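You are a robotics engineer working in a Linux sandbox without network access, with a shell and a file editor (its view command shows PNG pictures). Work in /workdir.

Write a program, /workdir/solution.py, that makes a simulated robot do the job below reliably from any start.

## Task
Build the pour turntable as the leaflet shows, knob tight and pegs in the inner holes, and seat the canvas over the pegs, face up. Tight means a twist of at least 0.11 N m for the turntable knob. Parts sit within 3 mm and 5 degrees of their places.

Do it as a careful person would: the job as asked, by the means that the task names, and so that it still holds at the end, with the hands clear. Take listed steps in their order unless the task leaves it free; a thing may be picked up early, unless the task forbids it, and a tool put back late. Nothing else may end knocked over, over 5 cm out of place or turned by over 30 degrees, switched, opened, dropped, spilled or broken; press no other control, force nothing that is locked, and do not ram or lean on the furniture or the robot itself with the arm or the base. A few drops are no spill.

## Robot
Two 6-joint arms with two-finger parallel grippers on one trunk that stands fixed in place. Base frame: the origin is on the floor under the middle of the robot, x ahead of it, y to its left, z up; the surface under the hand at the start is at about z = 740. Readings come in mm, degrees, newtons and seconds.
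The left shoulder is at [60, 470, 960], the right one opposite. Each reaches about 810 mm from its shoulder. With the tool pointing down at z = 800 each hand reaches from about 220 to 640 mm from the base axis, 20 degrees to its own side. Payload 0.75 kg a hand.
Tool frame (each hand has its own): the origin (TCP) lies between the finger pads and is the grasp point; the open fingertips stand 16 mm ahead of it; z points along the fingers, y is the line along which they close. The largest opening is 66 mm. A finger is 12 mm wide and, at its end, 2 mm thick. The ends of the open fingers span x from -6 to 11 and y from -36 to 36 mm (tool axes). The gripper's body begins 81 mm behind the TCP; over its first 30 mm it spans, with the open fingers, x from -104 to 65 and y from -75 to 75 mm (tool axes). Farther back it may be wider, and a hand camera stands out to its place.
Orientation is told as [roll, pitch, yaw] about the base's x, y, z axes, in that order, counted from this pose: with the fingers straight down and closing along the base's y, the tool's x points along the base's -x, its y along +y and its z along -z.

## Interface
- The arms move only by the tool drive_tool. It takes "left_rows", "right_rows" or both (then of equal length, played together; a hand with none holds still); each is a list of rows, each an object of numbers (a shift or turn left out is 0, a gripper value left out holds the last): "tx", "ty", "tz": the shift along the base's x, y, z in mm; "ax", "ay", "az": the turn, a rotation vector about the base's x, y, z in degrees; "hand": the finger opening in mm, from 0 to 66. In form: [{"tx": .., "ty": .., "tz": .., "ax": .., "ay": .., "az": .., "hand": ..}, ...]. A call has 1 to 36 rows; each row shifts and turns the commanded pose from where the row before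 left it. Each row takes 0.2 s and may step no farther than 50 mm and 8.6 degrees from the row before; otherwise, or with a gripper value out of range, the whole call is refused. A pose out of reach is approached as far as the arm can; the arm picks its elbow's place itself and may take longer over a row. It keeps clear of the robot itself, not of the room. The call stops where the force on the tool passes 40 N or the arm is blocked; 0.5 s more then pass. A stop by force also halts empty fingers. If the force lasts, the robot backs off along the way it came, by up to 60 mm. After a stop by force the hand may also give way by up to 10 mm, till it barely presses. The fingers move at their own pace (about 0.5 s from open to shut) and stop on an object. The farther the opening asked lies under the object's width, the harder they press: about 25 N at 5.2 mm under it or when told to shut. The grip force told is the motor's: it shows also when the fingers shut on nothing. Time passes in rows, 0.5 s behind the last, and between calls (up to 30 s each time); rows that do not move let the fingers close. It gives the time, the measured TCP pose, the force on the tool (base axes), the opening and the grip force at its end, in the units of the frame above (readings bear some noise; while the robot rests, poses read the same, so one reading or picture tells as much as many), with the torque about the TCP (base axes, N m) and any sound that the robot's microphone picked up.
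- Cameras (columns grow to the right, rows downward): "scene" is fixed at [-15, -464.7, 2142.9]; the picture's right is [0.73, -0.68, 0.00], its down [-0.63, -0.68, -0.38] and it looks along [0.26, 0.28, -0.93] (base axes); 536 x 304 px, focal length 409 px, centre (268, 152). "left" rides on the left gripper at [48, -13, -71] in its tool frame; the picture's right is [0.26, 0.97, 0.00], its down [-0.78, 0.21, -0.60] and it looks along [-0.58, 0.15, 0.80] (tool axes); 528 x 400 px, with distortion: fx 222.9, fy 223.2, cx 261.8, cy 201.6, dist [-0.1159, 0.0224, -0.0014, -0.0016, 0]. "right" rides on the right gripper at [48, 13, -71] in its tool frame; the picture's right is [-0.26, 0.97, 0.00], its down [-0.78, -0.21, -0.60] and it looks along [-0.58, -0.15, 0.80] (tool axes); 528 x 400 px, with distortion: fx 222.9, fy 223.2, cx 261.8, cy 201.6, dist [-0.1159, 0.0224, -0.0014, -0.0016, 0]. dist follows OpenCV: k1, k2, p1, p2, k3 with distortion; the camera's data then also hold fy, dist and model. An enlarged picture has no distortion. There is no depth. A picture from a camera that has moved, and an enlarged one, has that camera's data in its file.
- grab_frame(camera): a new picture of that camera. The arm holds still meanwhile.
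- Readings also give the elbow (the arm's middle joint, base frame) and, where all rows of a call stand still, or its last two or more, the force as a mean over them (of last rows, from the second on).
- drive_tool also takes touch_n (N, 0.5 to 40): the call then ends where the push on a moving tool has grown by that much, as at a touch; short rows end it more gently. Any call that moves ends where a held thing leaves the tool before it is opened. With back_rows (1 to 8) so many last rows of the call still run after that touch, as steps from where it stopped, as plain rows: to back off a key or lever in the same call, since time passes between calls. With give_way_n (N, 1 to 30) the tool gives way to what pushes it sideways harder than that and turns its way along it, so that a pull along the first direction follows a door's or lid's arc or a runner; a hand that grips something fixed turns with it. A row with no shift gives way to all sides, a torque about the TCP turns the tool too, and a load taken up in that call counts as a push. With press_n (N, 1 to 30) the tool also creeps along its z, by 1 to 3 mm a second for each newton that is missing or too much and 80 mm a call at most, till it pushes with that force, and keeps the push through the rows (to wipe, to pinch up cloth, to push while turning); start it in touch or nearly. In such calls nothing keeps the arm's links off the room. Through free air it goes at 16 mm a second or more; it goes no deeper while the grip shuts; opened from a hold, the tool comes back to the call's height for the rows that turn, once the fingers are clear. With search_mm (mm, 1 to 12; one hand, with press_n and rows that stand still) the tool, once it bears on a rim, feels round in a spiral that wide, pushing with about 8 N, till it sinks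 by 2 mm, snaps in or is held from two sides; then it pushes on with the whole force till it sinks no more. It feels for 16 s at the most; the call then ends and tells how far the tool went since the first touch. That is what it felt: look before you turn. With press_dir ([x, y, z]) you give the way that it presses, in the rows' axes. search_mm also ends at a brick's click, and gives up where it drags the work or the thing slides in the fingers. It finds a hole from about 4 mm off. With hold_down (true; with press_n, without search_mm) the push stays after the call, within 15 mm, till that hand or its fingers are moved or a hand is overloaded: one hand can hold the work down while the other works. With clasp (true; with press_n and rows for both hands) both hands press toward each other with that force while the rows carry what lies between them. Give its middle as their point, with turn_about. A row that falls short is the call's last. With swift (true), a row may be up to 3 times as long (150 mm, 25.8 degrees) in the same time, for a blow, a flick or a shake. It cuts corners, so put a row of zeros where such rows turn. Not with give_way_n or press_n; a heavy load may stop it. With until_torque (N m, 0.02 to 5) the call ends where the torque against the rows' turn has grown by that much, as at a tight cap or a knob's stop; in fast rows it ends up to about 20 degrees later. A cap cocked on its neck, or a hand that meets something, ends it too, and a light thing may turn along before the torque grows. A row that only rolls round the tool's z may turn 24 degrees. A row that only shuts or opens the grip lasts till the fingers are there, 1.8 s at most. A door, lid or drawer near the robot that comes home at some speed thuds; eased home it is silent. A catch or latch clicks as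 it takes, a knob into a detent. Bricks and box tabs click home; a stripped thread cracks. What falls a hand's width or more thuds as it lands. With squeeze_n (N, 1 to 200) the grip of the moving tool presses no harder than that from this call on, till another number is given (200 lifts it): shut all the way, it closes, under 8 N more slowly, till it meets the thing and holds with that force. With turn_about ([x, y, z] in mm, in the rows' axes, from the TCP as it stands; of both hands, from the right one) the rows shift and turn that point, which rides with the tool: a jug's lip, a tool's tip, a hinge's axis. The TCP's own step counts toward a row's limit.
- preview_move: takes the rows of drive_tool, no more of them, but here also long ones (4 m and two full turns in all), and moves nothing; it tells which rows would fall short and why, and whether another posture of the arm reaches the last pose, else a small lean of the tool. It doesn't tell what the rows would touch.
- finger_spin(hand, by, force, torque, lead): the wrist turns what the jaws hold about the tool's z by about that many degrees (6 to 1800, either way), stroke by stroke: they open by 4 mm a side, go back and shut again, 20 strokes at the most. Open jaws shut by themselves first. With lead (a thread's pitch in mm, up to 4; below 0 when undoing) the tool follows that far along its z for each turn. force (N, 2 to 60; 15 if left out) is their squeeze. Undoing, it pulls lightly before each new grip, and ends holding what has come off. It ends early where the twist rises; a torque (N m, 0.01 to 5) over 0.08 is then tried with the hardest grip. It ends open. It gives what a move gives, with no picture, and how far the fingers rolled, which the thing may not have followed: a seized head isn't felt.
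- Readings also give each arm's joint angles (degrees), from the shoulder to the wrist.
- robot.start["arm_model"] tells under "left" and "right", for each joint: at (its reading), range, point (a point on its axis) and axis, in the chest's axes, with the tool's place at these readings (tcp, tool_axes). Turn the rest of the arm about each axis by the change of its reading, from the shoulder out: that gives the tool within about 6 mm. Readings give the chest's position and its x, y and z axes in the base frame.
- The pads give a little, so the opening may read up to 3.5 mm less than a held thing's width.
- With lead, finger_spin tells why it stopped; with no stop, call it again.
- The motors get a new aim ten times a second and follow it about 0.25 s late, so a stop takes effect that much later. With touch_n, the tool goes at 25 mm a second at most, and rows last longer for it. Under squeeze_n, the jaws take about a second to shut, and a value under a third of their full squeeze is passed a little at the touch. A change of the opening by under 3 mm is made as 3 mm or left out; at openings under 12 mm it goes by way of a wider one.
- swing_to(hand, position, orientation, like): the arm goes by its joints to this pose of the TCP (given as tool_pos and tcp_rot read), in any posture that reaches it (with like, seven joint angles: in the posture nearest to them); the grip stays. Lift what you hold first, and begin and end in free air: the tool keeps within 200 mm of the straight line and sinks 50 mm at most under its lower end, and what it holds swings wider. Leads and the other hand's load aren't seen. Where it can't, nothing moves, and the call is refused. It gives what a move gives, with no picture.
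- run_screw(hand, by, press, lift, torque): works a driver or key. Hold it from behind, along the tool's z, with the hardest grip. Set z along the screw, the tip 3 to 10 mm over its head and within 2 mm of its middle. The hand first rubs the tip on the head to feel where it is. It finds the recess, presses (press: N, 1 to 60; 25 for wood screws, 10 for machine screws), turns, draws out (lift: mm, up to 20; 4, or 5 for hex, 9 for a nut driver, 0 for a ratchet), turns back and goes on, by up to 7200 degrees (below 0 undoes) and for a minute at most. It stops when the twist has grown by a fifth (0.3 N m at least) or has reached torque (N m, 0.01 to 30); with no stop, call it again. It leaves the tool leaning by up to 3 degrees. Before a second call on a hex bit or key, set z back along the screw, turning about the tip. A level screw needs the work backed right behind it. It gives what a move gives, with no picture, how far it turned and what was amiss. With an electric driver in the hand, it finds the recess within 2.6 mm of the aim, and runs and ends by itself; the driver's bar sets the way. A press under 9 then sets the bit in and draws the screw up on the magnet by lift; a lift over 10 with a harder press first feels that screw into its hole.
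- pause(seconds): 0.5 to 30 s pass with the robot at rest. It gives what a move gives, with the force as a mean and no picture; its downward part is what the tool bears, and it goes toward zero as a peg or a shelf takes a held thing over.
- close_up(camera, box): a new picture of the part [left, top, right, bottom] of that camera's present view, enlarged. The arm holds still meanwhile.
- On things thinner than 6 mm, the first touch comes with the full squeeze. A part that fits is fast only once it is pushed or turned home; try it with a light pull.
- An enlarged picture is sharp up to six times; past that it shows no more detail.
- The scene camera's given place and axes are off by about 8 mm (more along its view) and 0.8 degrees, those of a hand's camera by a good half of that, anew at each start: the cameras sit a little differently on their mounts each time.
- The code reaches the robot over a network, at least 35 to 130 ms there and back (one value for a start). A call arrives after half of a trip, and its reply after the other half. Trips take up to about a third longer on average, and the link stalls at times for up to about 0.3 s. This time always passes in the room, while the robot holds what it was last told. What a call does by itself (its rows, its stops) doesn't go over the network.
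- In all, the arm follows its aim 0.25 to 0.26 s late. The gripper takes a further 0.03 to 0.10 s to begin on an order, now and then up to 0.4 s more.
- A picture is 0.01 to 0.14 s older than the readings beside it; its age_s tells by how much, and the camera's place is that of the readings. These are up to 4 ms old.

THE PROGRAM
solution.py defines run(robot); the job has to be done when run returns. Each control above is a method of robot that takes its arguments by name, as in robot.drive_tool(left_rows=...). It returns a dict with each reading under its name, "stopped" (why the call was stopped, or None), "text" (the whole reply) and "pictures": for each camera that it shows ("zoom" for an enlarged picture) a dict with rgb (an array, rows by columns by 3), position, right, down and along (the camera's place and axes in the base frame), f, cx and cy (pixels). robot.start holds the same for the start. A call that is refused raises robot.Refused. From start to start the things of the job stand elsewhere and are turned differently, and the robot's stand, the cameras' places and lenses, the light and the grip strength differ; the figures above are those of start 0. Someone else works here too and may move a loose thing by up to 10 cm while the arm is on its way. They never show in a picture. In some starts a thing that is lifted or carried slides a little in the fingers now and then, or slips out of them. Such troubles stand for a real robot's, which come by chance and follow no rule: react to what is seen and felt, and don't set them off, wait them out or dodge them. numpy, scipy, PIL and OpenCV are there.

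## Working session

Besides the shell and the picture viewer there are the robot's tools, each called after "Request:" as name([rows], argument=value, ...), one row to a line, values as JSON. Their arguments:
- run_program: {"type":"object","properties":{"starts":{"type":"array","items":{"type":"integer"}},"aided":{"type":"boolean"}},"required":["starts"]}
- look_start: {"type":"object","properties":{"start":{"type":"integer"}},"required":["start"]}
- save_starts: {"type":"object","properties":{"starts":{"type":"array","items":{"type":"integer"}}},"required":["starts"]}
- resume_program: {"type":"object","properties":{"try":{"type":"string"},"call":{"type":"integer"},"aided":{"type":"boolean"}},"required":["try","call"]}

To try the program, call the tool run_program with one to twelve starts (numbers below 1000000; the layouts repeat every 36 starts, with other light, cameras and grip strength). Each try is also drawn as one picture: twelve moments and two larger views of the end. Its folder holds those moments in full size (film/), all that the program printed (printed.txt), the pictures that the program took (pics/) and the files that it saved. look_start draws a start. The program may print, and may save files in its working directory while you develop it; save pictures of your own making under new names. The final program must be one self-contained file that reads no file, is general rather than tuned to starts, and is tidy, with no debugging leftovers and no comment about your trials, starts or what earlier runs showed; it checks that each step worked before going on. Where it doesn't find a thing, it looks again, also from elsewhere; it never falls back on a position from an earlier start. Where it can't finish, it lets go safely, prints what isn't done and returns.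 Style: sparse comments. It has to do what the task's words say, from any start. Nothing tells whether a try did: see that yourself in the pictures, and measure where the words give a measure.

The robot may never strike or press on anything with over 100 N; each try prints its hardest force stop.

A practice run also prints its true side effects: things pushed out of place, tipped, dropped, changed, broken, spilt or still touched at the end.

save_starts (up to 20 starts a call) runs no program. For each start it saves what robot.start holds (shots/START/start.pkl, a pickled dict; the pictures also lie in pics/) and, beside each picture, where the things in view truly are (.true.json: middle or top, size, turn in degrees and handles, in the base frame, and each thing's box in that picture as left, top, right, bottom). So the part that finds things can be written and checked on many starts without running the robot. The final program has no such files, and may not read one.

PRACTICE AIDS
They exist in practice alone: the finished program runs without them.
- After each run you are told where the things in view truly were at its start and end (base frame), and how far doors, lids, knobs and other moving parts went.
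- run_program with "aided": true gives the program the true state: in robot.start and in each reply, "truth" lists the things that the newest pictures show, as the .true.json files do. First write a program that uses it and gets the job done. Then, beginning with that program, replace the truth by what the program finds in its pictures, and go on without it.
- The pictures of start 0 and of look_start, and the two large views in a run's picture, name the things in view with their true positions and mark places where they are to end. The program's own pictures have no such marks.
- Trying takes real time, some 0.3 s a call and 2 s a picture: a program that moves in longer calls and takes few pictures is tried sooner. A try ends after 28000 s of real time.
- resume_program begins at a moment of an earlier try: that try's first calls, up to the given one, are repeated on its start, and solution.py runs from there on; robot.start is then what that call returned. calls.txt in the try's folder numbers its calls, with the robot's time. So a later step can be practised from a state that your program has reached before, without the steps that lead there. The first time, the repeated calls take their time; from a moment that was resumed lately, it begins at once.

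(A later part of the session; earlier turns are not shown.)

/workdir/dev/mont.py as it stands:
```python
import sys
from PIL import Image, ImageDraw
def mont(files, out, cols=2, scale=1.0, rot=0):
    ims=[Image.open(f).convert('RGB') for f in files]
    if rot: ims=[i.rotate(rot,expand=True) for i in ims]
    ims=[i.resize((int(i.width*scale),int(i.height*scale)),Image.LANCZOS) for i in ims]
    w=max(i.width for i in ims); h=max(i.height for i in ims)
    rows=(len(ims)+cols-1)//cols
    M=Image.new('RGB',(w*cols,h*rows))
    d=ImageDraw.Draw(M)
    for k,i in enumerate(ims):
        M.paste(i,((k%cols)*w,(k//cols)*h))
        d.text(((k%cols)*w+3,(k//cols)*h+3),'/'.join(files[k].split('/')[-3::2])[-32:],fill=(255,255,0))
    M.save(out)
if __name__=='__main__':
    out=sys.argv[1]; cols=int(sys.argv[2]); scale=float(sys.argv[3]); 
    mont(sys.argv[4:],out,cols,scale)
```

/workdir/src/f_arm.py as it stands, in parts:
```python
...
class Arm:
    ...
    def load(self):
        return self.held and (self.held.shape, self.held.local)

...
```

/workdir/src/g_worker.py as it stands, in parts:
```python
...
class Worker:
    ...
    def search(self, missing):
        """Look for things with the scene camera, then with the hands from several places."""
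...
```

```bash
cd /workdir && python3 dev/mont.py view/a.jpg 3 0.5 runs/032_start0/ov/0204*.jpg runs/032_start0/ov/0206*.jpg runs/032_start0/ov/0208*.jpg runs/032_start14/ov/0388*.jpg runs/032_start14/ov/0401*.jpg runs/032_start14/ov/0427*.jpg; sed -n '/^ 3[0-9][0-9] attempt (.collar/,/^ 42/p' runs/032_start14/log.txt | cut -c1-330 | head -30; grep -n "read_map\|collar" runs/032_start14/log.txt | head -12 | cut -c1-330
```

```text
 377 attempt ('collar',) t=467 real=455
 377  inspect collar
 384   read_map base[351, -2] coll? knob[246, -173] canv[413, 361] rack[238, 364] leaf[647, 89] peg[268, 175] peg[290, 333] peg[290, 501] peg[284, 408]
 385   TEXT ['right hand out of reach, approached as far as the arm can: row 9 (row 9: joint 5 at its end (1 is at the shoulder); short by 15.0 mm and 3.0 degrees)']
 386   read_map base[351, -2] coll[216, -84] knob[248, -172] canv[413, 361] rack[238, 370] leaf[647, 89] peg[268, 179] peg[290, 342] peg[290, 514] peg[284, 420]
 387   TEXT ["right hand out of reach, approached as far as the arm can: row 14 (row 14: the arm would meet the robot's body; short by 6.0 mm and 0.0 degrees)"]
 388   see r collar share 0.14 n 105 d 239 off 27.5 FAILED
 390   see r collar share 0.14 n 105 d 240 off 26.7 FAILED
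 397   read_map base[351, -2] coll? knob[248, -173] canv[413, 361] rack[238, 364] leaf[647, 89] peg[268, 175] peg[290, 333] peg[290, 501] peg[284, 408]
 398   TEXT ['right hand out of reach, approached as far as the arm can: row 10 (row 10: joint 5 at its end (1 is at the shoulder); short by 6.0 mm and 1.0 degrees)']
 399   read_map base[351, -2] coll[214, -86] knob[249, -174] canv[413, 361] rack[238, 364] leaf[647, 89] peg[269, 176] peg[291, 336] peg[291, 507] peg[287, 414]
 401   see r collar share 0.02 n 93 d 284 off 20.3 FAILED
 403   see r collar share 0.02 n 63 d 275 off 21.3 FAILED
 410   read_map base[351, -2] coll? knob[246, -173] canv[413, 361] rack[238, 364] leaf[647, 89] peg[268, 175] peg[290, 333] peg[290, 501] peg[284, 408]
 412   read_map base[351, -2] coll[214, -84] knob[249, -172] canv[413, 361] rack[238, 370] leaf[647, 89] peg[269, 178] peg[291, 342] peg[291, 513] peg[287, 420]
 414   see r collar share 0.02 n 64 d 277 off 20.4 FAILED
 416   see r collar share 0.02 n 87 d 284 off 19.9 FAILED
 416   TROUBLE the collar could not be made out
 416  inspect collar
 423   read_map base[351, -2] coll? knob[246, -173] canv[413, 361] rack[238, 364] leaf[647, 89] peg[268, 175] peg[290, 333] peg[290, 501] peg[284, 408]
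4:  10  read_map base[357, 52] bear[552, -296] hub[491, -165] blue[279, -353] silv[609, -150] coll? knob[565, 54] canv[435, 368] rack[252, 370] leaf[669, 92] peg[282, 179] peg[304, 341] peg[306, 513] peg[302, 420]
33:  46  read_map base[344, 49] bear[540, -296] hub[479, -165] blue[268, -355] silv[595, -152] coll? knob[549, 54] canv[414, 362] rack[236, 366] leaf[651, 91] peg[268, 175] peg[290, 337] peg[288, 505] peg[284, 412]
47:  76   read_map base[347, 24] bear[540, -296] hub[479, -167] blue[268, -355] silv[595, -152] coll? knob[549, 52] canv[414, 362] rack[238, 366] leaf[651, 91] peg[268, 175] peg[290, 337] peg[288, 505] peg[284, 412]
131: 377 attempt ('collar',) t=467 real=455
132: 377  inspect collar
133: 384   read_map base[351, -2] coll? knob[246, -173] canv[413, 361] rack[238, 364] leaf[647, 89] peg[268, 175] peg[290, 333] peg[290, 501] peg[284, 408]
135: 386   read_map base[351, -2] coll[216, -84] knob[248, -172] canv[413, 361] rack[238, 370] leaf[647, 89] peg[268, 179] peg[290, 342] peg[290, 514] peg[284, 420]
137: 388   see r collar share 0.14 n 105 d 239 off 27.5 FAILED
138: 390   see r collar share 0.14 n 105 d 240 off 26.7 FAILED
139: 397   read_map base[351, -2] coll? knob[248, -173] canv[413, 361] rack[238, 364] leaf[647, 89] peg[268, 175] peg[290, 333] peg[290, 501] peg[284, 408]
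141: 399   read_map base[351, -2] coll[214, -86] knob[249, -174] canv[413, 361] rack[238, 364] leaf[647, 89] peg[269, 176] peg[291, 336] peg[291, 507] peg[287, 414]
142: 401   see r collar share 0.02 n 93 d 284 off 20.3 FAILED
```

View /workdir/view/a.jpg

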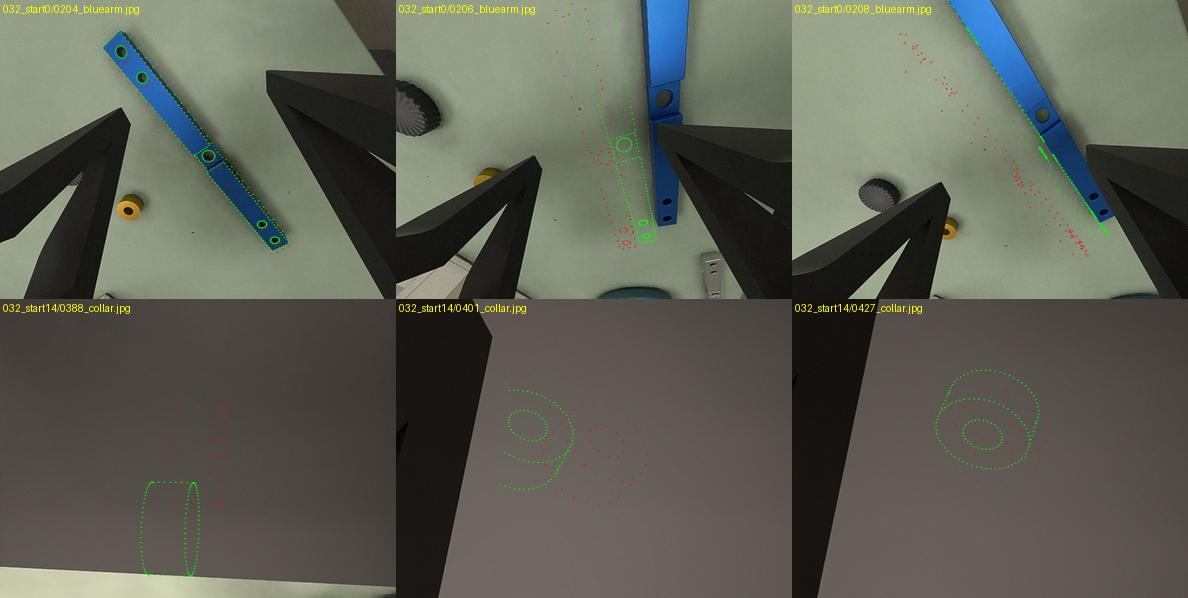

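```bash
cd /workdir && cat src/c_shapes.py; python3 - <<'E'
import json,glob
for s in (14,4,2,22):
    f=glob.glob(f'/workdir/shots/{s}/pics/*scene*.true.json')[0]
    d=json.load(open(f)); d=d if isinstance(d,list) else d.get('things',d)
    print(s,[(t['name'].split()[-1][:5],[round(x) for x in t.get('centre',t.get('top'))]) for t in d])
E
```

```text
# ---------------------------------------------------------------- shapes

class Solid:
    """A convex body."""

    def __init__(self, corners):
        self.corners = np.array(corners, float)
        planes = np.unique(ConvexHull(self.corners).equations.round(5), axis=0)
        self.normals, self.offsets = planes[:, :3].T, planes[:, 3]

    def distance(self, P):
        return (P @ self.normals + self.offsets).max(-1)

    def blocks(self, eye, P, grow):
        a, b = eye @ self.normals + self.offsets - grow, P @ self.normals + self.offsets - grow
        t = a / np.where(np.abs(a - b) < 1e-9, 1e-9, a - b)
        enter = np.where(a > 0, np.where(b < 0, t, 2), 0).max(1)
        return enter < np.where((a <= 0) & (b > 0), t, 1).min(1)


def circle(r, z, n, x=0.0, y=0.0):
    a = np.arange(n) * 2 * np.pi / n
    return np.c_[x + r * np.cos(a), y + r * np.sin(a), z + 0 * a], np.c_[-np.sin(a), np.cos(a), 0 * a]


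def line(a, b, n):
    a, b = np.array(a, float), np.array(b, float)
    return a + (np.arange(n)[:, None] + 0.5) / n * (b - a), np.tile(unit(b - a), (n, 1))


def drum(r, z0, z1, top=None):
    n = 40 if r > 20 else 20
    return Solid(np.r_[circle(r, z0, n)[0], circle(top or r, z1, n)[0]])


def block(x, y, z):
    return Solid(list(itertools.product(x, y, z)))


class Shape:
    """Solids, and edges: rings (r, z, points, fillet[, x, y]), flanks (r, z0, z1, points), lines (a, b, points)."""

    def __init__(self, solids, rings=(), flanks=(), lines=()):
        self.solids, self.flanks = solids, flanks
        edges = [circle(*ring[:3], *ring[4:]) for ring in rings] + [line(*ends) for ends in lines]
        edges = edges or [(solid.corners, solid.corners) for solid in solids]
        self.P, self.D = (np.vstack(part) for part in zip(*edges))
        self.fillet = np.zeros(len(self.P))
        fillets = [ring[3] for ring in rings for _ in range(ring[2])]
        self.fillet[:len(fillets)] = fillets
        self.cloud = np.vstack([self.P[::3]] + [solid.corners for solid in solids])
        self.radius, self.low, self.high = norm(self.cloud).max(), self.cloud.min(0), self.cloud.max(0)

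    def hides(self, eye, P, grow):
        hidden = np.zeros(len(P), bool)
        for solid in self.solids:
            hidden |= solid.blocks(eye, P, grow)
        return hidden

    def edges_from(self, eye):
        """All edge points and their directions, and which of them show."""
        side = unit(np.cross(self.D, self.P - eye))
        facing = (side * (unit(self.P * (1, 1, 0)) + np.sign(self.fillet)[:, None] * UP)).sum(1)
        edges = [(self.P + (np.abs(self.fillet) * np.sign(facing))[:, None] * side, self.D)]
        shows = [(self.fillet == 0) | (np.abs(facing) > 0.95)]
        distance, bearing = norm(eye[:2]), np.arctan2(eye[1], eye[0])
        for (r, z0, z1, n), way in itertools.product(self.flanks, (-1, 1)):
            a = bearing + way * np.arccos(min(r / distance, 1))
            edges.append(line((r * np.cos(a), r * np.sin(a), z0), (r * np.cos(a), r * np.sin(a), z1), n))
            shows.append(np.full(n, distance > 1.5 * r))
        P, D = (np.vstack(part) for part in zip(*edges))
        return P, D, np.concatenate(shows) & ~self.hides(eye, P, -0.25)

    def seen_from(self, eye):
        P, D, shows = self.edges_from(eye)
        return P[shows], D[shows]


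def outline_of(corners, z, n):
    return [((*corners[i - 1], z), (*corners[i], z), n) for i in range(len(corners))]


SIGNS = ((1, 1), (1, -1), (-1, -1), (-1, 1))
TIP_TOP, INNER_HOLE, STEM, CANVAS_REST = 100.0, 92.8, 10.4, 45.0


def base_shape():
    return Shape([drum(79, 1, 18.8), drum(15, 10, 28.9), drum(5, 20, 91), drum(4, 88, 99)],
                 rings=[(77, 16.7, 120, 3), (77, 4.7, 60, -3), (15, 28.9, 30, 0), (3, TIP_TOP, 16, 0), (5, 91, 16, 0)],
                 flanks=[(5, 30, 88, 18), (80, 5, 16, 2)])


def ring_shape(r, bore):
    return Shape([drum(r, 0, 12)], [(r, 12, 60, 0), (r, 0, 60, 0), (bore, 12, 30, 0)], [(r, 1, 11, 6)])


def hub_shape(boss=27.0, flange=9.0, top=27.0, bore=5.4, near=11.3, far=18.5):
    lugs = [[(s * near, t * near), (s * far, t * near), (s * far, t * far), (s * near, t * far)] for s, t in SIGNS]
    return Shape([drum(55, 1, flange), drum(boss, 0, top)]
                 + [block((s * near, s * far), (t * near, t * far), (20, 33)) for s, t in SIGNS],
                 rings=[(55, flange, 80, 0), (55, 1, 50, 0), (boss, top, 50, 0), (bore, top, 20, 0)],
                 flanks=[(boss, 12, 24, 4)], lines=[edge for lug in lugs for edge in outline_of(lug, 33, 4)])


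def bar_shape(notch_up, notch=10.5, bore=6.0, hole=4.5, inner=INNER_HOLE, outer=118.2):
    top = 6 if notch_up else 12
    lines = []
    for s, t in SIGNS:
        lines += [((s * notch, t * 10, z), (s * 130, t * 10, z), n) for z, n in ((12, 30), (0, 12))]
    for s in (-1, 1):
        lines += [((s * 130, -10, 12), (s * 130, 10, 12), 8), ((-notch, s * 10, top), (notch, s * 10, top), 6)]
        lines += [((s * notch, -10, 12), (s * notch, 10, 12), 8)] * notch_up
    solids = [block((s * notch, s * 130), (-10, 10), (0, 12)) for s in (-1, 1)]
    return Shape(solids + [block((-12, 12), (-10, 10), (top - 6, top))], lines=lines,
                 rings=[(bore, top, 24, 0)] + [(hole, 12, 20, 0, x, 0) for x in (-outer, -inner, inner, outer)])


def peg_shape(r=11.5, low=STEM, high=34.4, pin=40.9, thin=4.0, stem=4.0):
    return Shape([drum(r, low, high - 0.5), drum(thin, 0, pin), drum(thin, pin, 44, 0.5)],
                 rings=[(r - 0.8, high - 0.8, 50, 0.8), (r, low, 50, 0), (thin, pin, 14, 0), (thin, high, 14, 0),
                        (stem, 1, 12, 0)],
                 flanks=[(r, 13, 31, 12), (thin, 35, 40, 3), (stem, 2, 9, 4)])


def canvas_shape(half=101.5, low=0.0, high=17.0):
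    square = [(s * half, t * half) for s, t in SIGNS]
    return Shape([block((-half, half), (-half, half), (0, 17))],
                 lines=outline_of(square, high, 50) + outline_of(square, low, 25))


SHAPES = {
    'base': base_shape(),
    'bearing': ring_shape(17, 5.5),
    'hub': hub_shape(),
    'blue arm': bar_shape(True),
    'silver arm': bar_shape(False),
    'collar': ring_shape(13, 5.45),
    'knob': Shape([drum(17, 1.3, 12.5), drum(16, 12.5, 14, 15.7)],
                  [(15.7, 14, 60, 0), (17.05, 12.5, 60, 0.002), (17.05, 1.3, 60, 0)], [(17.05, 2, 11, 6)]),
    'peg': peg_shape(),
    'canvas': canvas_shape(),
    'battens': Shape([block((-110, 110), (s * 41, s * 59), (0, 45)) for s in (-1, 1)]),
    'rack': Shape([block((-100, 100), (-16, 16), (0, 15))]),
    'leaflet': Shape([Solid([(x, y, z) for y in (-215, 215) for x, z in ((-3, 0), (200, 0), (180, 270), (200, 270))])]),
    'platform': Shape([block((-300, 160), (-650, 650), (0, 105))]),
}

PAD = 4.5
# Along a finger: z, x from, x to, thickness.
FINGER = ((16, -0.5, 9.5, 2), (0, -6, 13, 7), (-20, -13, 17, 13), (-40, -20, 23, 21), (-76, -29, 29, 23))


def finger_edges(width):
    lines = []
    for s in (-1, 1):
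        y = width / 2 + 0.2
        lines += [((0.6, s * y, 16), (8.4, s * y, 16), 8),
                  ((-1.09, s * (y + 0.19), 14), (-10.75, s * (y + 2.82), -14), 16),
                  ((9.8, s * (y + 2.14), 14), (14.4, s * (y + 12.33), -9), 16)]
    return Shape([], lines=lines)


@functools.lru_cache(None)
def finger_shape(width):
    return Shape([Solid([(x, s * (width / 2 + y), z) for z, x0, x1, thick in FINGER[i:i + 2]
                         for x in (x0, x1) for y in (0, thick)]) for s in (-1, 1) for i in range(4)])


@functools.lru_cache(None)
def hand_points(side, width):
    """Points on a hand's surface in its tool frame, and the extra room that each needs."""
    points = []
    for z, s in itertools.product((16, 11, 5, -2, -10, -20, -30, -42, -54, -66), (-1, 1)):
        x0, x1, thick = (np.interp(-z, [-row[0] for row in FINGER], [row[k] for row in FINGER]) for k in (1, 2, 3))
        points += [(x, s * (width / 2 + y), z, max(-z / 20, 0))
                   for x in np.linspace(x0, x1, 3 if z > -25 else 5) for y in (0, thick)]
    for x, y, z in (((-32, 32), (-75, 75), (-78, -105)), ((-107, -50), (-25, 25), (-95, -142)),
                    ((40, 65), (-side * 27, side), (-62, -92)), ((-32, 32), (-32, 32), (-140, -235))):
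        grid = [np.linspace(a, b, int(abs(b - a) / 18) + 2) for a, b in (x, y, z)]
        points += [(*p, 5) for p in itertools.product(*grid) if p[0] in x or p[1] in y or p[2] == z[0]]
    points = np.array(points)
    return points[:, :3], points[:, 3]
14 [('base', [341, 47, 790]), ('beari', [536, -293, 746]), ('hub', [476, -165, 756]), ('arm', [267, -353, 746]), ('arm', [590, -151, 746]), ('colla', [214, -85, 746]), ('peg', [284, 495, 762]), ('peg', [280, 404, 762]), ('peg', [285, 329, 762]), ('peg', [265, 171, 762]), ('canva', [415, 360, 793]), ('knob', [546, 51, 747]), ('leafl', [746, 74, 873])]
4 [('base', [435, 68, 790]), ('beari', [635, -97, 746]), ('hub', [435, -163, 756]), ('arm', [234, -262, 746]), ('arm', [305, -250, 746]), ('colla', [494, -263, 746]), ('peg', [275, 506, 762]), ('peg', [294, 83, 762]), ('canva', [415, 360, 793]), ('knob', [256, -23, 747]), ('leafl', [691, 164, 873])]
2 [('base', [507, -143, 790]), ('beari', [449, -314, 746]), ('hub', [528, -426, 756]), ('arm', [301, -388, 746]), ('arm', [400, -441, 746]), ('colla', [701, -498, 746]), ('peg', [378, 335, 762]), ('peg', [375, 215, 751]), ('peg', [382, 42, 762]), ('peg', [379, -243, 762]), ('canva', [515, 160, 793]), ('knob', [704, -268, 747])]
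22 [('base', [390, -27, 790]), ('beari', [703, -388, 746]), ('hub', [501, -278, 756]), ('arm', [260, -434, 746]), ('arm', [343, -344, 746]), ('colla', [444, -451, 746]), ('peg', [279, 351, 762]), ('peg', [331, 277, 762]), ('peg', [359, 198, 751]), ('peg', [248, -125, 762]), ('canva', [465, 210, 793]), ('knob', [457, -560, 747])]
```

```bash
cd /workdir && cat src/b_vision.py src/d_survey.py
```

```text
# ---------------------------------------------------------------- pictures and outline fitting

class Picture:
    """An enlarged, undistorted picture."""

    def __init__(self, data):
        self.rgb = np.asarray(data['rgb'])
        self.size = np.array(self.rgb.shape[1::-1])
        self.f = np.array([data['f'], data.get('fy', data['f'])])
        self.centre = np.array([data['cx'], data['cy']]) - 0.5
        self.told = axes_pose(data['right'], data['down'], data['along'], data['position'])
        self.smooth = cv2.GaussianBlur(np.sqrt(self.rgb.astype(np.float32) + 4), (0, 0), 0.9)
        self.edge_maps = {}

    def project(self, P):
        return P[..., :2] / np.maximum(P[..., 2:], 1.0) * self.f + self.centre

    def holds(self, uv, margin=4):
        return ((uv > margin) & (uv < self.size - 1 - margin)).all(-1)

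    def outline(self, T, P, D):
        """Pixels and normals of edge points P that run along D."""
        C = apply(T, P)
        uv = self.project(C)
        return uv, unit(self.project(C + 0.05 * D @ T[:3, :3].T) - uv)[:, ::-1] * (1, -1)

    def edges(self, uv, normal, reach):
        """Offset along each normal, and strength, of the likeliest edge."""
        t = np.arange(-reach - 2, reach + 2.01, 0.5)
        lines = uv[:, None] + t[:, None] * normal[:, None]
        along = normal[:, None, ::-1] * (1, -1)
        profile = np.mean([cv2.remap(self.smooth, (lines + k * along).astype(np.float32), None, cv2.INTER_CUBIC,
                                     borderMode=cv2.BORDER_REPLICATE) for k in (-2, 0, 2)], 0)
        g = norm(profile[:, 2:] - profile[:, :-2])
        peak = (g[:, 1:-1] >= g[:, :-2]) & (g[:, 1:-1] > g[:, 2:])
        score = peak * np.sqrt(g[:, 1:-1]) * np.exp(-0.5 * (t[2:-2] / (0.8 * reach)) ** 2)
        i, k = score.argmax(1) + 1, np.arange(len(uv))
        a, b, c = g[k, i - 1], g[k, i], g[k, i + 1]
        found = score.max(1) > 0
        return found * (t[i + 1] + 0.25 * (a - c) / np.minimum(a - 2 * b + c, -1e-6)), found * b

    def edge_map(self, cell):
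        """Edge strength in twelve directions on a grid of that many pixels."""
        if cell not in self.edge_maps:
            w, h = self.size // cell
            small = cv2.resize(self.smooth[:h * cell, :w * cell], (w, h), interpolation=cv2.INTER_AREA)
            small = cv2.GaussianBlur(small, (0, 0), 0.7)
            gx, gy = (cv2.Sobel(small, cv2.CV_32F, a, 1 - a) / 8 for a in (1, 0))
            xx, xy, yy = (gx * gx).sum(2), (gx * gy).sum(2), (gy * gy).sum(2)
            maps = []
            for u, v in zip(np.cos(np.arange(12) * np.pi / 12), np.sin(np.arange(12) * np.pi / 12)):
                across = np.maximum(xx * u * u + 2 * xy * u * v + yy * v * v, 0)
                g = np.maximum(np.sqrt(across) - 1.5 * np.sqrt(np.maximum(xx + yy - across, 0)), 0)
                maps.append(g / (g + 0.2))
            self.edge_maps[cell] = np.array(maps, np.float32)
        return self.edge_maps[cell]


class Fit:
    """A shape's pose in the camera's frame, drawn onto the edges of a picture."""

    def __init__(self, picture, shape, T, expected, prior, hidden, reach):
        self.share, self.count, self.info = 0.0, 0, np.zeros((6, 6))
        tolerance = np.hypot(0.9, 0.2 * picture.f[0] / norm(T[:3, 3]))
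        for reach in np.geomspace(max(reach, 3 * tolerance), 2 * tolerance, 5):
            P, D = shape.seen_from(inv(T)[:3, 3])
            uv, normal = picture.outline(T, P, D)
            keep = picture.holds(uv) & ~hidden(apply(T, P))
            if keep.sum() < 20:
                return
            P, uv, normal = P[keep], uv[keep], normal[keep]
            offset, strength = picture.edges(uv, normal, reach)
            target = uv + offset[:, None] * normal
            for k in range(4):
                C = apply(T, P)
                miss = ((picture.project(C) - target) * normal).sum(1)
                g = normal * picture.f / C[:, 2:]
                g = np.c_[g, -(g * C[:, :2]).sum(1) / C[:, 2]] @ T[:3, :3]
                J = np.c_[np.cross(P, g), g]
                scale = max(tolerance / 2, reach / 3 / (1 + k))
                weight = 0.3 * np.clip(strength / 0.2, 0, 1) / (scale ** 2 + miss ** 2)
                self.info = J.T @ (weight[:, None] * J)
                T = T @ step(-np.linalg.solve(self.info + prior, J.T @ (weight * miss) + prior @ gap(expected, T)))
        off = gap(expected, T)
        self.pose, self.count = T, len(P)
        self.share = np.mean(np.clip(strength / 0.12, 0, 1) ** 2 * np.exp(-0.5 * (miss / tolerance) ** 2))
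        self.share -= 0.003 * off @ prior @ off


def slide_match(picture, uv, normal, cell, cells):
    """Best score, and shift in pixels, of an outline that is slid over the edge map."""
    maps = picture.edge_map(cell)
    ij = np.round((uv + 0.5) / cell - 0.5).astype(int)
    ways = np.round(np.arctan2(normal[:, 1], normal[:, 0]) / np.pi * 12).astype(int) % 12
    d = np.arange(-cells, cells + 1)
    rows, cols = np.clip(ij[:, 1:] + d, 0, maps.shape[1] - 1), np.clip(ij[:, :1] + d, 0, maps.shape[2] - 1)
    score = maps[ways[:, None, None], rows[:, :, None], cols[:, None, :]].mean(0)
    score -= 0.03 * (d[:, None] ** 2 + d ** 2) / cells ** 2
    j, i = np.unravel_index(score.argmax(), score.shape)
    return score[j, i], np.array([d[i], d[j]]) * cell


def locate(picture, shape, expected, cov, hidden):
    """The best Fit within the spread cov of the expected pose, or None."""
    P, D = shape.seen_from(inv(expected)[:3, 3])
    uv = picture.project(apply(expected, P))
    keep = picture.holds(uv, -20) & ~hidden(apply(expected, P))
    if keep.sum() < 20:
        return None
    keep = np.flatnonzero(keep)[::1 + keep.sum() // 160]
    P, D, uv = P[keep], D[keep], uv[keep]
    draws = np.random.default_rng(0).normal(size=(150, 6)) @ np.linalg.cholesky(cov).T * 1.2
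    draws[0] = 0
    poses = [expected @ step(x) for x in draws]
    moves = np.array([picture.project(apply(T, P)) - uv for T in poses])
    shifts = moves.mean(1)
    radius = 2.6 * shifts.std(0).max() + 5
    warp = np.sqrt((norm(moves - shifts[:, None]) ** 2).mean())
    cell = int(np.clip(max(radius / 28, warp / 4), 2, 5))
    trials = []
    for T, moved in list(zip(poses, shifts))[:int(np.clip(10 * (warp / cell) ** 2, 6, 150))]:
        at, normal = picture.outline(T, P, D)
        score, slid = slide_match(picture, at - moved, normal, cell, int(min(radius, 240) / cell) + 1)
        depth = apply(T, P)[:, 2].mean()
        trials.append((score, shift(*((slid - moved) / picture.f * depth)) @ T))
    trials.sort(key=lambda trial: -trial[0])
    prior = np.linalg.inv(cov)
    best = max((Fit(picture, shape, T, expected, prior, hidden, 3 * cell) for _, T in trials[:5]),
               key=lambda fit: fit.share)
    return best if best.share > 0 else None


# ---------------------------------------------------------------- finding things on the table

CELL, CORNER, MAP_SIZE, MAP_Z = 2.0, np.array([150.0, -760.0]), (375, 690), TABLE + 12
# Log red and log blue over green, counted from the table's colour.
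COLOURS = {'table': (0, 0), 'teal': (-0.3, 0.2), 'blue': (-0.7, 0.65), 'orange': (0.85, -0.5),
           'brass': (0.3, -0.7), 'wood': (0.39, -0.24), 'grey': (0.09, 0.13)}
# Colour, length, width (none if round) and height of what shows from above.
LOOKS = {'canvas': ('white', 203, 203, 60), 'base': ('teal', 160, 0, 15), 'hub': ('orange', 110, 0, 8),
         'blue arm': ('blue', 260, 21, 9), 'silver arm': ('white', 260, 21, 10), 'rack': ('wood', 200, 32, 12),
         'collar': ('brass', 26, 0, 9), 'knob': ('dark', 35, 0, 9), 'bearing': ('white', 34, 0, 11),
         'peg': ('white', 24, 0, 24)}


def tones(rgb):
    """Colour and brightness against the table's, or None where no table shows."""
    log = np.log(cv2.GaussianBlur(rgb.astype(np.float32), (0, 0), 0.8) + 3)
    red, blue, light = log[..., 0] - log[..., 1], log[..., 2] - log[..., 1], log.max(2)
    table = (np.abs(red + blue + 0.26) < 0.14) & (np.abs(red + 0.03) < 0.2) & (light > 4)
    if table.mean() < 0.05:
        return None
    out = np.dstack([red, blue, light])
    return out - np.median(out[table], axis=0)


def patch(length, width, yaw, reach, x=0.0):
    u, v = np.mgrid[-reach:reach + 1, -reach:reach + 1] * CELL
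    u, v = u * np.cos(yaw) + v * np.sin(yaw) - x, v * np.cos(yaw) - u * np.sin(yaw)
    inside = np.minimum(length / 2 - np.abs(u), width / 2 - np.abs(v)) if width else length / 2 - np.hypot(u, v)
    return np.clip(inside / CELL + 0.5, 0, 1).astype(np.float32)


def mean_over(image, area):
    return cv2.filter2D(image, -1, area / area.sum(), borderType=cv2.BORDER_CONSTANT)


class TableMap:
    """The table from above, sorted by colour, made of pictures that were taken from one place."""

    def __init__(self, pictures, camera):
        self.eye = camera[:3, 3]
        xy = np.moveaxis(np.indices(MAP_SIZE), 0, -1) * CELL + CORNER
        self.points = np.dstack([xy, np.full(MAP_SIZE, MAP_Z)])
        tone, self.seen = np.zeros(MAP_SIZE + (3,), np.float32), np.zeros(MAP_SIZE, bool)
        C = apply(inv(camera), self.points)
        for picture in pictures:
            uv, toned = picture.project(C), tones(picture.rgb)
            if toned is not None:
                inside = picture.holds(uv, 1) & (C[..., 2] > 1)
                tone[inside] = cv2.remap(toned, uv.astype(np.float32), None, cv2.INTER_LINEAR)[inside]
                self.seen |= inside
        nearest = np.argmin([norm(tone[..., :2] - colour) for colour in COLOURS.values()], axis=0)
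        self.light = np.ascontiguousarray(tone[..., 2])
        masks = {name: nearest == k for k, name in enumerate(COLOURS)}
        masks['dark'] = (masks['grey'] | masks['table']) & (self.light < -0.42)
        masks['white'] = masks['grey'] & (self.light > -0.3)
        masks['table'] &= ~masks['dark'] & self.seen
        masks['orange'] |= masks['wood']
        top = cv2.findNonZero(cv2.morphologyEx(masks['table'].astype(np.uint8), cv2.MORPH_OPEN, np.ones((15, 15))))
        if top is not None:
            self.seen &= cv2.fillConvexPoly(np.zeros(MAP_SIZE, np.uint8), cv2.convexHull(top), 1) > 0
        self.masks = {name: (mask & self.seen).astype(np.float32) for name, mask in masks.items()}

    def blank(self, shape, T, grow=4.0, ground=True):
        """Leave out what a known thing covers."""
        P = apply(inv(T), self.points[::2, ::2].reshape(-1, 3))
        eye = apply(inv(T), self.eye)
        near = norm(np.cross(unit(P - eye), eye)) < shape.radius + grow
        covered = np.zeros(len(P), np.uint8)
        covered[near] = shape.hides(eye, P[near] + (P[near] - eye) * 11 / (self.eye[2] - MAP_Z), grow)
        self.wipe(cv2.resize(covered.reshape(self.points[::2, ::2].shape[:2]), MAP_SIZE[::-1]) > 0, ground)

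    def blank_clutter(self):
        """Leave out everything big that is still there."""
        other = (self.seen & (self.masks['table'] == 0) & (self.masks['wood'] == 0)).astype(np.uint8)
        big = cv2.morphologyEx(other, cv2.MORPH_OPEN, cv2.getStructuringElement(cv2.MORPH_ELLIPSE, (37, 37)))
        self.wipe(cv2.dilate(big, np.ones((21, 21))) > 0, False)

    def wipe(self, covered, ground):
        for name, mask in self.masks.items():
            mask[covered] = ground and name == 'table'
        self.seen[covered] &= ground

    def pose_at(self, score, yaw, height):
        i, j = np.unravel_index(score.argmax(), score.shape)
        p = self.eye + (self.points[i, j] - self.eye) * (self.eye[2] - TABLE - height) / (self.eye[2] - MAP_Z)
        return shift(p[0], p[1], TABLE) @ spin(z=yaw)

    def leaflet(self):
        """The pose of the middle of the leaflet's front edge."""
        other = (self.seen & (self.masks['table'] == 0)).astype(np.float32)
        best = (0.6, None)
        for yaw in np.arange(-24, 25, 3) * DEG:
            inside = patch(40, 420, yaw, 125, 20)
            score = (mean_over(other, inside) - 0.5 * mean_over(other, patch(16, 420, yaw, 125, -8))
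                     - 0.5 * mean_over(other, patch(40, 470, yaw, 125, 20) - inside)) * (self.points[..., 0] > 450)
            if score.max() > best[0]:
                best = (score.max(), self.pose_at(score, yaw, 3))
        return best[1]

    def find(self, kind):
        """Score and pose of the best match for that kind of thing."""
        colour, length, width, height = LOOKS[kind]
        scale = (self.eye[2] - MAP_Z) / (self.eye[2] - TABLE - height)
        length, width, mask = length * scale, width * scale, self.masks[colour]
        reach = int(np.hypot(length, width) / 2 / CELL) + 9
        yaws = [0] if not width else np.arange(-45, 45, 3) if width == length else np.arange(-90, 90, 3)
        best = (0, None)
        for yaw in np.array(yaws) * DEG:
            inside = patch(length, width, yaw, reach)
            around = patch(length + 20, width and width + 20, yaw, reach) - inside
            score = mean_over(mask, inside) - mean_over(mask + ~self.seen, around)
            if kind == 'bearing':
                bore = patch(8, 0, 0, reach)
                depth = mean_over(self.light, inside - patch(14, 0, 0, reach)) - mean_over(self.light, bore)
                score = (score + 0.1) * np.clip(depth / 0.35, 0, 1)
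            if length < 50:
                ground = self.masks['table'] + self.masks['wood']
                score *= np.clip(mean_over(ground, patch(length + 40, 0, 0, reach + 5) - np.pad(inside, 5)) / 0.55, 0, 1)
            if score.max() > best[0]:
                best = (score.max(), self.pose_at(score, yaw, height))
        return best

    def take(self, kind):
        """Find a thing and leave it out from then on."""
        score, T = self.find(kind)
        if score < (0.3 if kind == 'peg' else 0.45):
            return None
        if kind == 'canvas':
            T = T @ shift(z=CANVAS_REST)
        if kind != 'rack':
            self.blank(SHAPES[kind], T, 5.0 if kind in ('peg', 'canvas') else 3.0)
        return T
```

```bash
cd /workdir && sed -n "/attempt tighten/,\$p" runs/032_start4/log.txt | cut -c1-260 | head -60; cat runs/032_start4/printed.txt | tail
```

```text
 421 attempt tighten t=539 real=519
 421  inspect knob
 424   see r knob share 0.67 n 115 d 153 off 8.8 err [-3.2 11.6  9.3] tilt 90.3/0
 424   learn knob [254.7 -17.7 757. ] err [-3.4 12.  10. ] tilt 90.1/0
 424  plan knob right cost 4.8 lean 17 open 52 q [ 66.  57.  55.   2.  87. -39.] -> [380.  -7. 841.] q [ 75.  56.  71. -79.  85. 128.]
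 426  see r knob share 0.61 n 130 d 146 off 5.5 err [1.6 9.1 9.9] tilt 90.6/0
 426  learn knob [259.3 -20.6 757.1] err [ 1.6  9.1 10. ] tilt 90.2/0
 437  creep -> 0.2 n 9 entry: lat 0.7 0.7 0.8 ang 0.1 F0 2.0 after: maxlat 0.8 maxFxy 2.0 maxF 0.0 end F 2.0 1.8 1.6
 440  TROUBLE the fingers did not get hold of the knob
 440  inspect knob
 443   see r knob share 0.66 n 127 d 155 off 17.2 err [ 1.   5.8 10.1] tilt 91.4/0
 443   learn knob [234.6 -18.5 757.1] err [ 1.2  5.7 10. ] tilt 90.3/0
 443  plan knob none
 443  plan knob right cost 5.0 lean 18 open 52 q [  62.   50.   70.   14.   76. -139.] -> [380.  -7. 841.] q [34. 47. 88. 89. 69. 51.]
 443  plan knob right cost 7.7 lean 17 open 52 q [66. 55. 60.  2. 84. 52.] -> [380.  -7. 841.] q [  32.   59.   65.   79.   89. -121.]
 443  plan knob right cost 7.7 lean 17 open 52 q [66. 55. 60.  2. 84. 52.] -> [380.  -7. 841.] q [  32.   59.   65.   79.   89. -121.]
 443  plan knob right cost 5.0 lean 18 open 52 q [  62.   50.   70.   14.   76. -139.] -> [380.  -7. 841.] q [34. 47. 88. 89. 69. 51.]
 443  plan knob none
 443  plan knob none
 443  turn_table 29.999999999999996
 457   creep -> -0.2 n 11 entry: lat 0.3 0.6 0.6 ang 0.2 F0 2.2 after: maxlat 0.7 maxFxy 1.5 maxF 0.0 end F 2.4 1.5 1.7
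 464   see l blue arm share 0.84 n 235 d 224 off 1.9 err [-0.9  6.4 -0. ] yaw 1.0 tilt 0.7/0
 464  plan knob right cost 5.0 lean 18 open 52 q [  62.   50.   70.   14.   76. -139.] -> [379.  -6. 841.] q [34. 47. 88. 89. 69. 51.]
 467  see r knob share 0.60 n 121 d 143 off 6.8 err [7.7 4.3 8.5] tilt 90.8/0
 467  learn knob [242.3 -19.4 756.9] err [8.9 4.9 9.9] tilt 90.2/0
 478  creep -> -0.4 n 9 entry: lat 0.5 0.5 1.0 ang 0.3 F0 2.3 after: maxlat 1.0 maxFxy 1.5 maxF 0.0 end F 2.3 2.3 2.2
 479  take width 32.4
 482  see r knob share 0.59 n 90 d 101 off 3.5 err [9.8 6.5 6.5] tilt 92.1/1 moved [ 1.5 -0.8 -0.1 -0.1 -2.7  2.2]
 484  see r base share 0.85 n 39 d 216 off 1.9 err [0.8 6.  0.6] tilt 0.1/0
 485  TEXT ['right hand out of reach, approached as far as the arm can: row 3 (row 3: joint 2 at its end (1 is at the shoulder); short by 12.0 mm and 1.0 degrees)']
 486  see r knob share 0.47 n 92 d 103 off 3.3 FAILED
 487  see r knob share 0.59 n 93 d 108 off 7.5 err [0.3 6.4 4.7] tilt 3.9/92 moved [ 0.2 -4.5 -0.6 -0.1 -6.3 -4.1]
 494  creep -> 16.8 n 7 entry: lat 2.6 2.4 2.0 ang 8.8 F0 1.7 after: maxlat 2.0 maxFxy 7.7 maxF 0.0 end F 2.4 4.0 6.9
 498  see r knob share 0.68 n 92 d 109 off 0.6 err [-0.4  5.4  4. ] tilt 3.9/90 moved [-0.2  0.2  0.  -0.1 -0.4 -0.4]
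 500  see r base share 0.84 n 25 d 231 off 1.0 err [ 1.8  6.  -0.1] tilt 0.1/0
 502  see r knob share 0.68 n 92 d 109 off 0.2 err [0.9 5.9 4. ] tilt 0.7/92 moved [-0.6 -0.8 -0.1  0.1 -0.2 -0.1]
 512  creep -> 16.2 n 10 entry: lat 1.3 1.3 1.3 ang 9.2 F0 2.6 after: maxlat 1.3 maxFxy 7.7 maxF 0.0 end F 4.3 4.9 8.0
 517  see r knob share 0.68 n 92 d 109 off 0.1 err [0.  5.9 3.9] tilt 4.4/89 moved [ 0.5  0.2 -0.   0.1  0.  -0.1]
 519  see r base share 0.90 n 47 d 219 off 1.4 err [0.6 6.  0. ] tilt 0.2/0
 521  see r knob share 0.66 n 94 d 109 off 0.3 err [0.6 6.1 3.8] tilt 1.3/92 moved [-1.3 -0.4  0.1 -0.  -0.3 -0. ]
 533  creep -> 15.8 n 12 entry: lat 0.6 0.5 0.6 ang 9.4 F0 2.4 after: maxlat 0.6 maxFxy 10.8 maxF 0.0 end F 6.3 5.6 9.6
 539  see r knob share 0.61 n 96 d 109 off 0.4 err [0.2 5.9 3.9] tilt 3.3/91 moved [ 0.1  0.6  0.1  0.1 -0.4 -0.2]
 541  see r base share 0.85 n 24 d 232 off 1.4 err [1.8 6.4 0. ] tilt 0.1/0
 543  see r knob share 0.63 n 94 d 109 off 0.1 err [1.1 5.6 3.8] tilt 1.4/93 moved [ 0.9 -1.4 -0.3  0.1  0.  -0. ]
 554  creep -> 16.2 n 11 entry: lat 0.8 0.5 0.3 ang 9.5 F0 1.6 after: maxlat 0.3 maxFxy 3.8 maxF 0.0 end F 3.2 6.3 7.2
 560  see r knob share 0.66 n 92 d 109 off 0.2 err [0.3 5.  3.3] tilt 5.3/92 moved [ 0.1 -1.  -0.2  0.2  0.1  0.1]
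 560  TROUBLE there is no room to put the knob down
 561 END t=719 real=757 in calls 684
Trying again: the fingers did not get hold of the knob.
Trying again: the knob does not go into its place.
Trying again: there is no room to put the knob down.
Trying again: there is no room to put the knob down.
Trying again: there is no room to put the knob down.
Stopped: there is no room to put the knob down. Not done: tightening the knob, setting the pegs, seating the canvas.
```

```bash
cd /workdir && python3 dev/mont.py view/a.jpg 3 0.5 runs/032_start4/ov/0424*.jpg runs/032_start4/ov/0426*.jpg runs/032_start4/ov/0482*.jpg runs/032_start2/ov/0858*.jpg runs/032_start2/ov/0861*.jpg runs/032_start2/ov/0863*.jpg; sed -n '/^ 785 /,/^ 9[6-9][0-9] /p' runs/032_start2/log.txt | cut -c1-300 | grep -v "no picture" | head -50
```

```text
 785   see r blue arm share 0.90 n 22 d 127 off 1.3 err [ 2.4 -5.5  0. ] yaw -0.9 tilt 0.6/0
 785   PROUD 0.1 [ 0.9 -0.2  1. ] 0.5
 785  set_peg 
 785   inspect peg
 788    see r peg share 0.95 n 108 d 186 off 3.5 err [ 0.7 -5.8  1.1] tilt 0.3/0
 788    learn peg [ 380.  -248.5  740.1] err [ 1.1 -5.5  0.1] tilt 0.1/0
 788   plan peg right cost 2.8 lean 25 open 41 q [ 22.  28. 117.  40.  39.  62.] -> [ 385. -209.  809.] q [ 46.  37.  81. -12.  83. -28.]
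 790   see r peg share 0.91 n 101 d 175 off 2.6 err [ 1.6 -3.4  1.5] tilt 0.2/0
 790   learn peg [ 380.3 -246.4  740.1] err [ 1.3 -3.4  0.1] tilt 0.1/0
 801   creep -> 0.4 n 9 entry: lat 1.5 0.5 1.5 ang 0.2 F0 2.8 after: maxlat 1.5 maxFxy 2.4 maxF 0.0 end F 3.7 2.8 3.1
 802   take width 21.7
 805   see r peg share 0.86 n 35 d 120 off 1.4 err [ 0.  -4.1  2.3] tilt 0.8/1 moved [ 0.3  0.2 -0.   0.1 -0.3  1.4]
 808   see r blue arm share 0.81 n 83 d 176 off 3.2 err [ 1.6 -5.8  0.2] yaw -1.1 tilt 0.6/0
 810   see r peg share 0.67 n 66 d 122 off 1.8 err [-0.6 -8.  -0.4] tilt 3.9/18 moved [-3.1 -0.5 -0.1 -0.2  0.8 -1.6]
 822   creep -> 9.1 n 12 entry: lat 1.3 1.5 1.0 ang 0.9 F0 1.7 after: maxlat 1.1 maxFxy 2.3 maxF 2.9 end F 2.9 4.1 7.5
 838   rub False (-0.0,-0.0,-0.1|7) (-0.3,-0.1,0.0|5) (-0.9,0.1,-0.4|7) (-0.2,-0.2,-0.6|8) (-0.0,-0.5,-0.7|9) (-0.5,-0.3,-0.0|4) (0.9,-0.2,-0.5|8) (-1.1,-0.6,-0.3|6) (-2.4,-0.1,0.1|4) (0.1,-1.0,-0.3|7) (-1.2,-2.5,0.2|4) (0.8,-2.7,-0.4|8) (2.0,-2.9,-0.5|6) (-2.1,-2.6,-0.2|4) (-1.5,-2.2,-0.6|8) (-1.1,
 844   creep -> 21.6 n 6 entry: lat 1.2 ang 0.7 F0 7.0 after: maxlat 1.2 maxFxy 7.5 maxF 12.5 end F 12.0 13.2 15.7
 851   creep -> 29.2 n 7 entry: lat 1.4 ang 1.1 F0 19.9 after: maxlat 5.0 maxFxy 4.8 maxF 22.1 end F 22.1 22.1 23.2
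 858   see r peg share 0.38 n 78 d 171 off 2.8 FAILED
 861   see r peg share 0.23 n 84 d 211 off 3.6 FAILED
 863   see r peg share 0.29 n 107 d 209 off 4.1 FAILED
 863   TROUBLE the peg is not on the turntable
 863  set_peg 
 863   inspect peg
 868    read_map base[421, -123] canv[521, 155] rack[342, 156] leaf[750, -153] peg?
 869    TEXT ['right hand out of reach, approached as far as the arm can: row 10 (row 10: joint 5 at its end (1 is at the shoulder); short by 29.0 mm and 4.0 degrees)']
 870    read_map base[421, -123] canv[521, 155] rack[338, 154] leaf[750, -153] peg[420, -276]
 872    see r peg share 0.02 n 33 d 209 off 24.1 FAILED
 874    see r peg share 0.06 n 108 d 190 off 6.6 FAILED
 879    read_map base[421, -123] canv[521, 155] rack[342, 156] leaf[750, -153] peg?
 881    read_map base[421, -123] canv[521, 155] rack[338, 154] leaf[750, -153] peg[422, -276]
 883    see r peg share 0.52 n 91 d 231 off 18.5 err [ 49.5 -31.1 -78.2] tilt 89.1/91
 883    learn peg [ 448.7 -246.   751.5] err [ 49.8 -31.1 -78.4] tilt 89.9/91
 883   plan peg right cost 2.6 lean 40 open 41 q [ 14.  32. 124.  94.  30.  37.] -> [ 396. -212.  809.] q [  18.   21.  124.   80.   44. -134.]
 885   see r peg share 0.02 n 109 d 181 off 0.5 FAILED
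 885   TROUBLE the peg is no longer where it was
 885  set_peg 
 885   inspect peg
 888    see r peg share 0.09 n 110 d 194 off 31.7 FAILED
 890    see r peg share 0.17 n 108 d 180 off 52.8 FAILED
 895    read_map base[421, -123] canv[521, 155] rack[342, 156] leaf[750, -153] peg[332, -312]
 897    see r peg share 0.92 n 109 d 223 off 8.6 err [ 0.8 -5.6  0.5] tilt 89.7/90
 897    learn peg [ 310.7 -320.4  751.6] err [ 1.3 -6.  -0.4] tilt 89.9/90
 897   plan peg right cost 4.1 lean 17 open 41 q [ 21.  26. 120.  19.  44.  -9.] -> [ 396. -212.  809.] q [  14.   54.   79.   58.  103. -143.]
 899   see r peg share 0.90 n 112 d 173 off 2.1 err [-0.7 -5.2  0.1] tilt 90.0/90
 899   learn peg [ 309.  -319.7  751.6] err [-0.5 -5.2 -0.4] tilt 90.0/90
 912   creep -> -0.1 n 11 entry: lat 3.6 3.0 2.3 ang 11.7 F0 1.0 after: maxlat 2.9 maxFxy 6.3 maxF 0.0 end F 0.7 0.8 1.1
 913   take width 21.7
 916   see r peg share 0.85 n 83 d 89 off 1.6 err [-1.8 -4.5  0.8] tilt 90.4/90 moved [ 0.4 -0.  -0.  -0.   1.  -1.3]
 920   see r blue arm share 0.91 n 194 d 219 off 2.6 err [ 3.6 -5.5 -0.3] yaw -1.2 tilt 0.3/0
```

View /workdir/view/a.jpg

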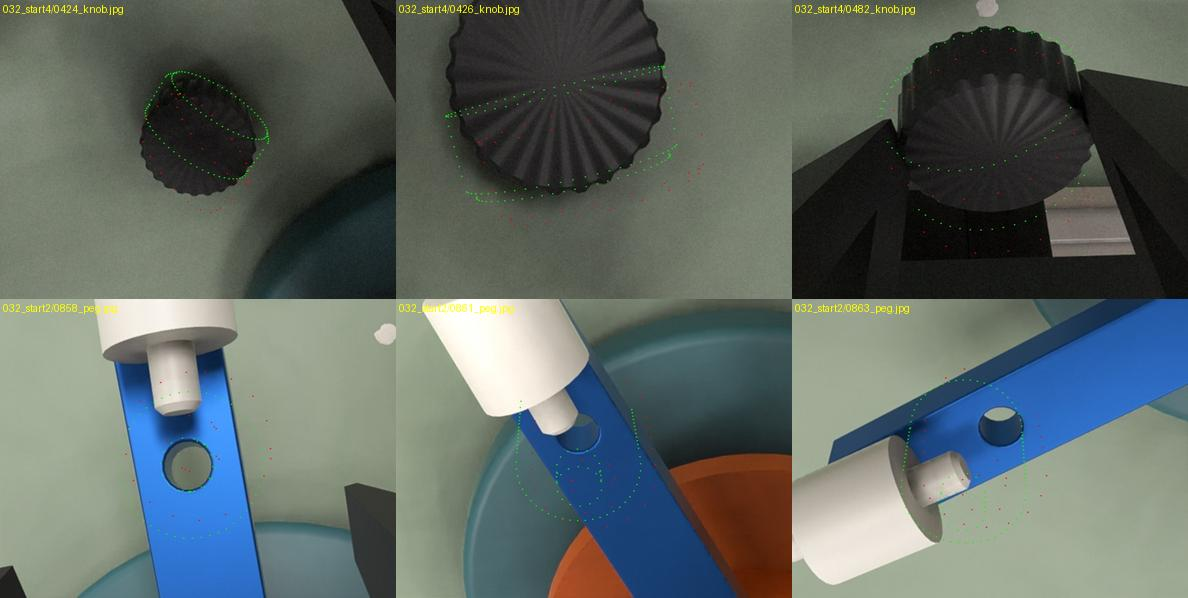

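```bash
cd /workdir && cat > dev/stat.py <<'E'
import re,glob,sys,collections,numpy as np
rows=[]
for f in glob.glob('runs/0[23]*_start*/log.txt'):
    for l in open(f):
        m=re.search(r'see [lr] (.+?) share ([\d.-]+) n (\d+) d (\d+) off ([\d.]+) err \[(.*?)\].*?tilt ([\d.]+)/(\d+)(.*)',l)
        if m:
            e=np.array(m[6].split(),float); held='moved' in m[9]
            rows.append((m[1],held,float(m[2]),int(m[3]),int(m[4]),abs(e[2]),abs(float(m[7])-float(m[8])),float(m[7]),f,l.strip()[:150]))
g=collections.defaultdict(list)
for r in rows: g[r[0],r[1]].append(r)
for k in sorted(g):
    good=[r[2] for r in g[k] if r[6]<6 and r[5]<7]; bad=[r[2] for r in g[k] if not(r[6]<6 and r[5]<7)]
    print(k,len(good),np.percentile(good,[0,5,25,50]).round(2) if good else '', 'bad',sorted(bad)[-8:])
E
python3 dev/stat.py
```

```text
('base', False) 224 [0.77 0.86 0.91 0.93] bad [0.61, 0.73, 0.76, 0.86]
('bearing', False) 39 [0.81 0.86 0.87 0.89] bad []
('bearing', True) 32 [0.91 0.92 0.95 0.96] bad []
('blue arm', False) 99 [0.77 0.81 0.84 0.89] bad [0.5, 0.51, 0.55, 0.65]
('blue arm', True) 27 [0.83 0.85 0.88 0.9 ] bad []
('canvas', False) 68 [0.78 0.87 0.94 0.96] bad [0.94, 0.96, 0.99]
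('collar', False) 32 [0.91 0.92 0.93 0.95] bad []
('collar', True) 27 [0.96 0.97 0.98 0.99] bad []
('hub', False) 53 [0.8  0.82 0.85 0.87] bad []
('hub', True) 35 [0.79 0.83 0.84 0.86] bad []
('knob', False) 88 [0.6  0.64 0.73 0.76] bad [0.6, 0.61, 0.66, 0.67]
('knob', True) 30 [0.66 0.67 0.74 0.78] bad [0.59, 0.61, 0.63, 0.66, 0.66, 0.68, 0.68, 0.68]
('peg', False) 101 [0.76 0.86 0.88 0.91] bad [0.52, 0.79, 0.92]
('peg', True) 60 [0.61 0.83 0.88 0.9 ] bad [0.67, 0.76]
('silver arm', False) 53 [0.7  0.75 0.83 0.86] bad []
('silver arm', True) 26 [0.74 0.76 0.83 0.85] bad []
```

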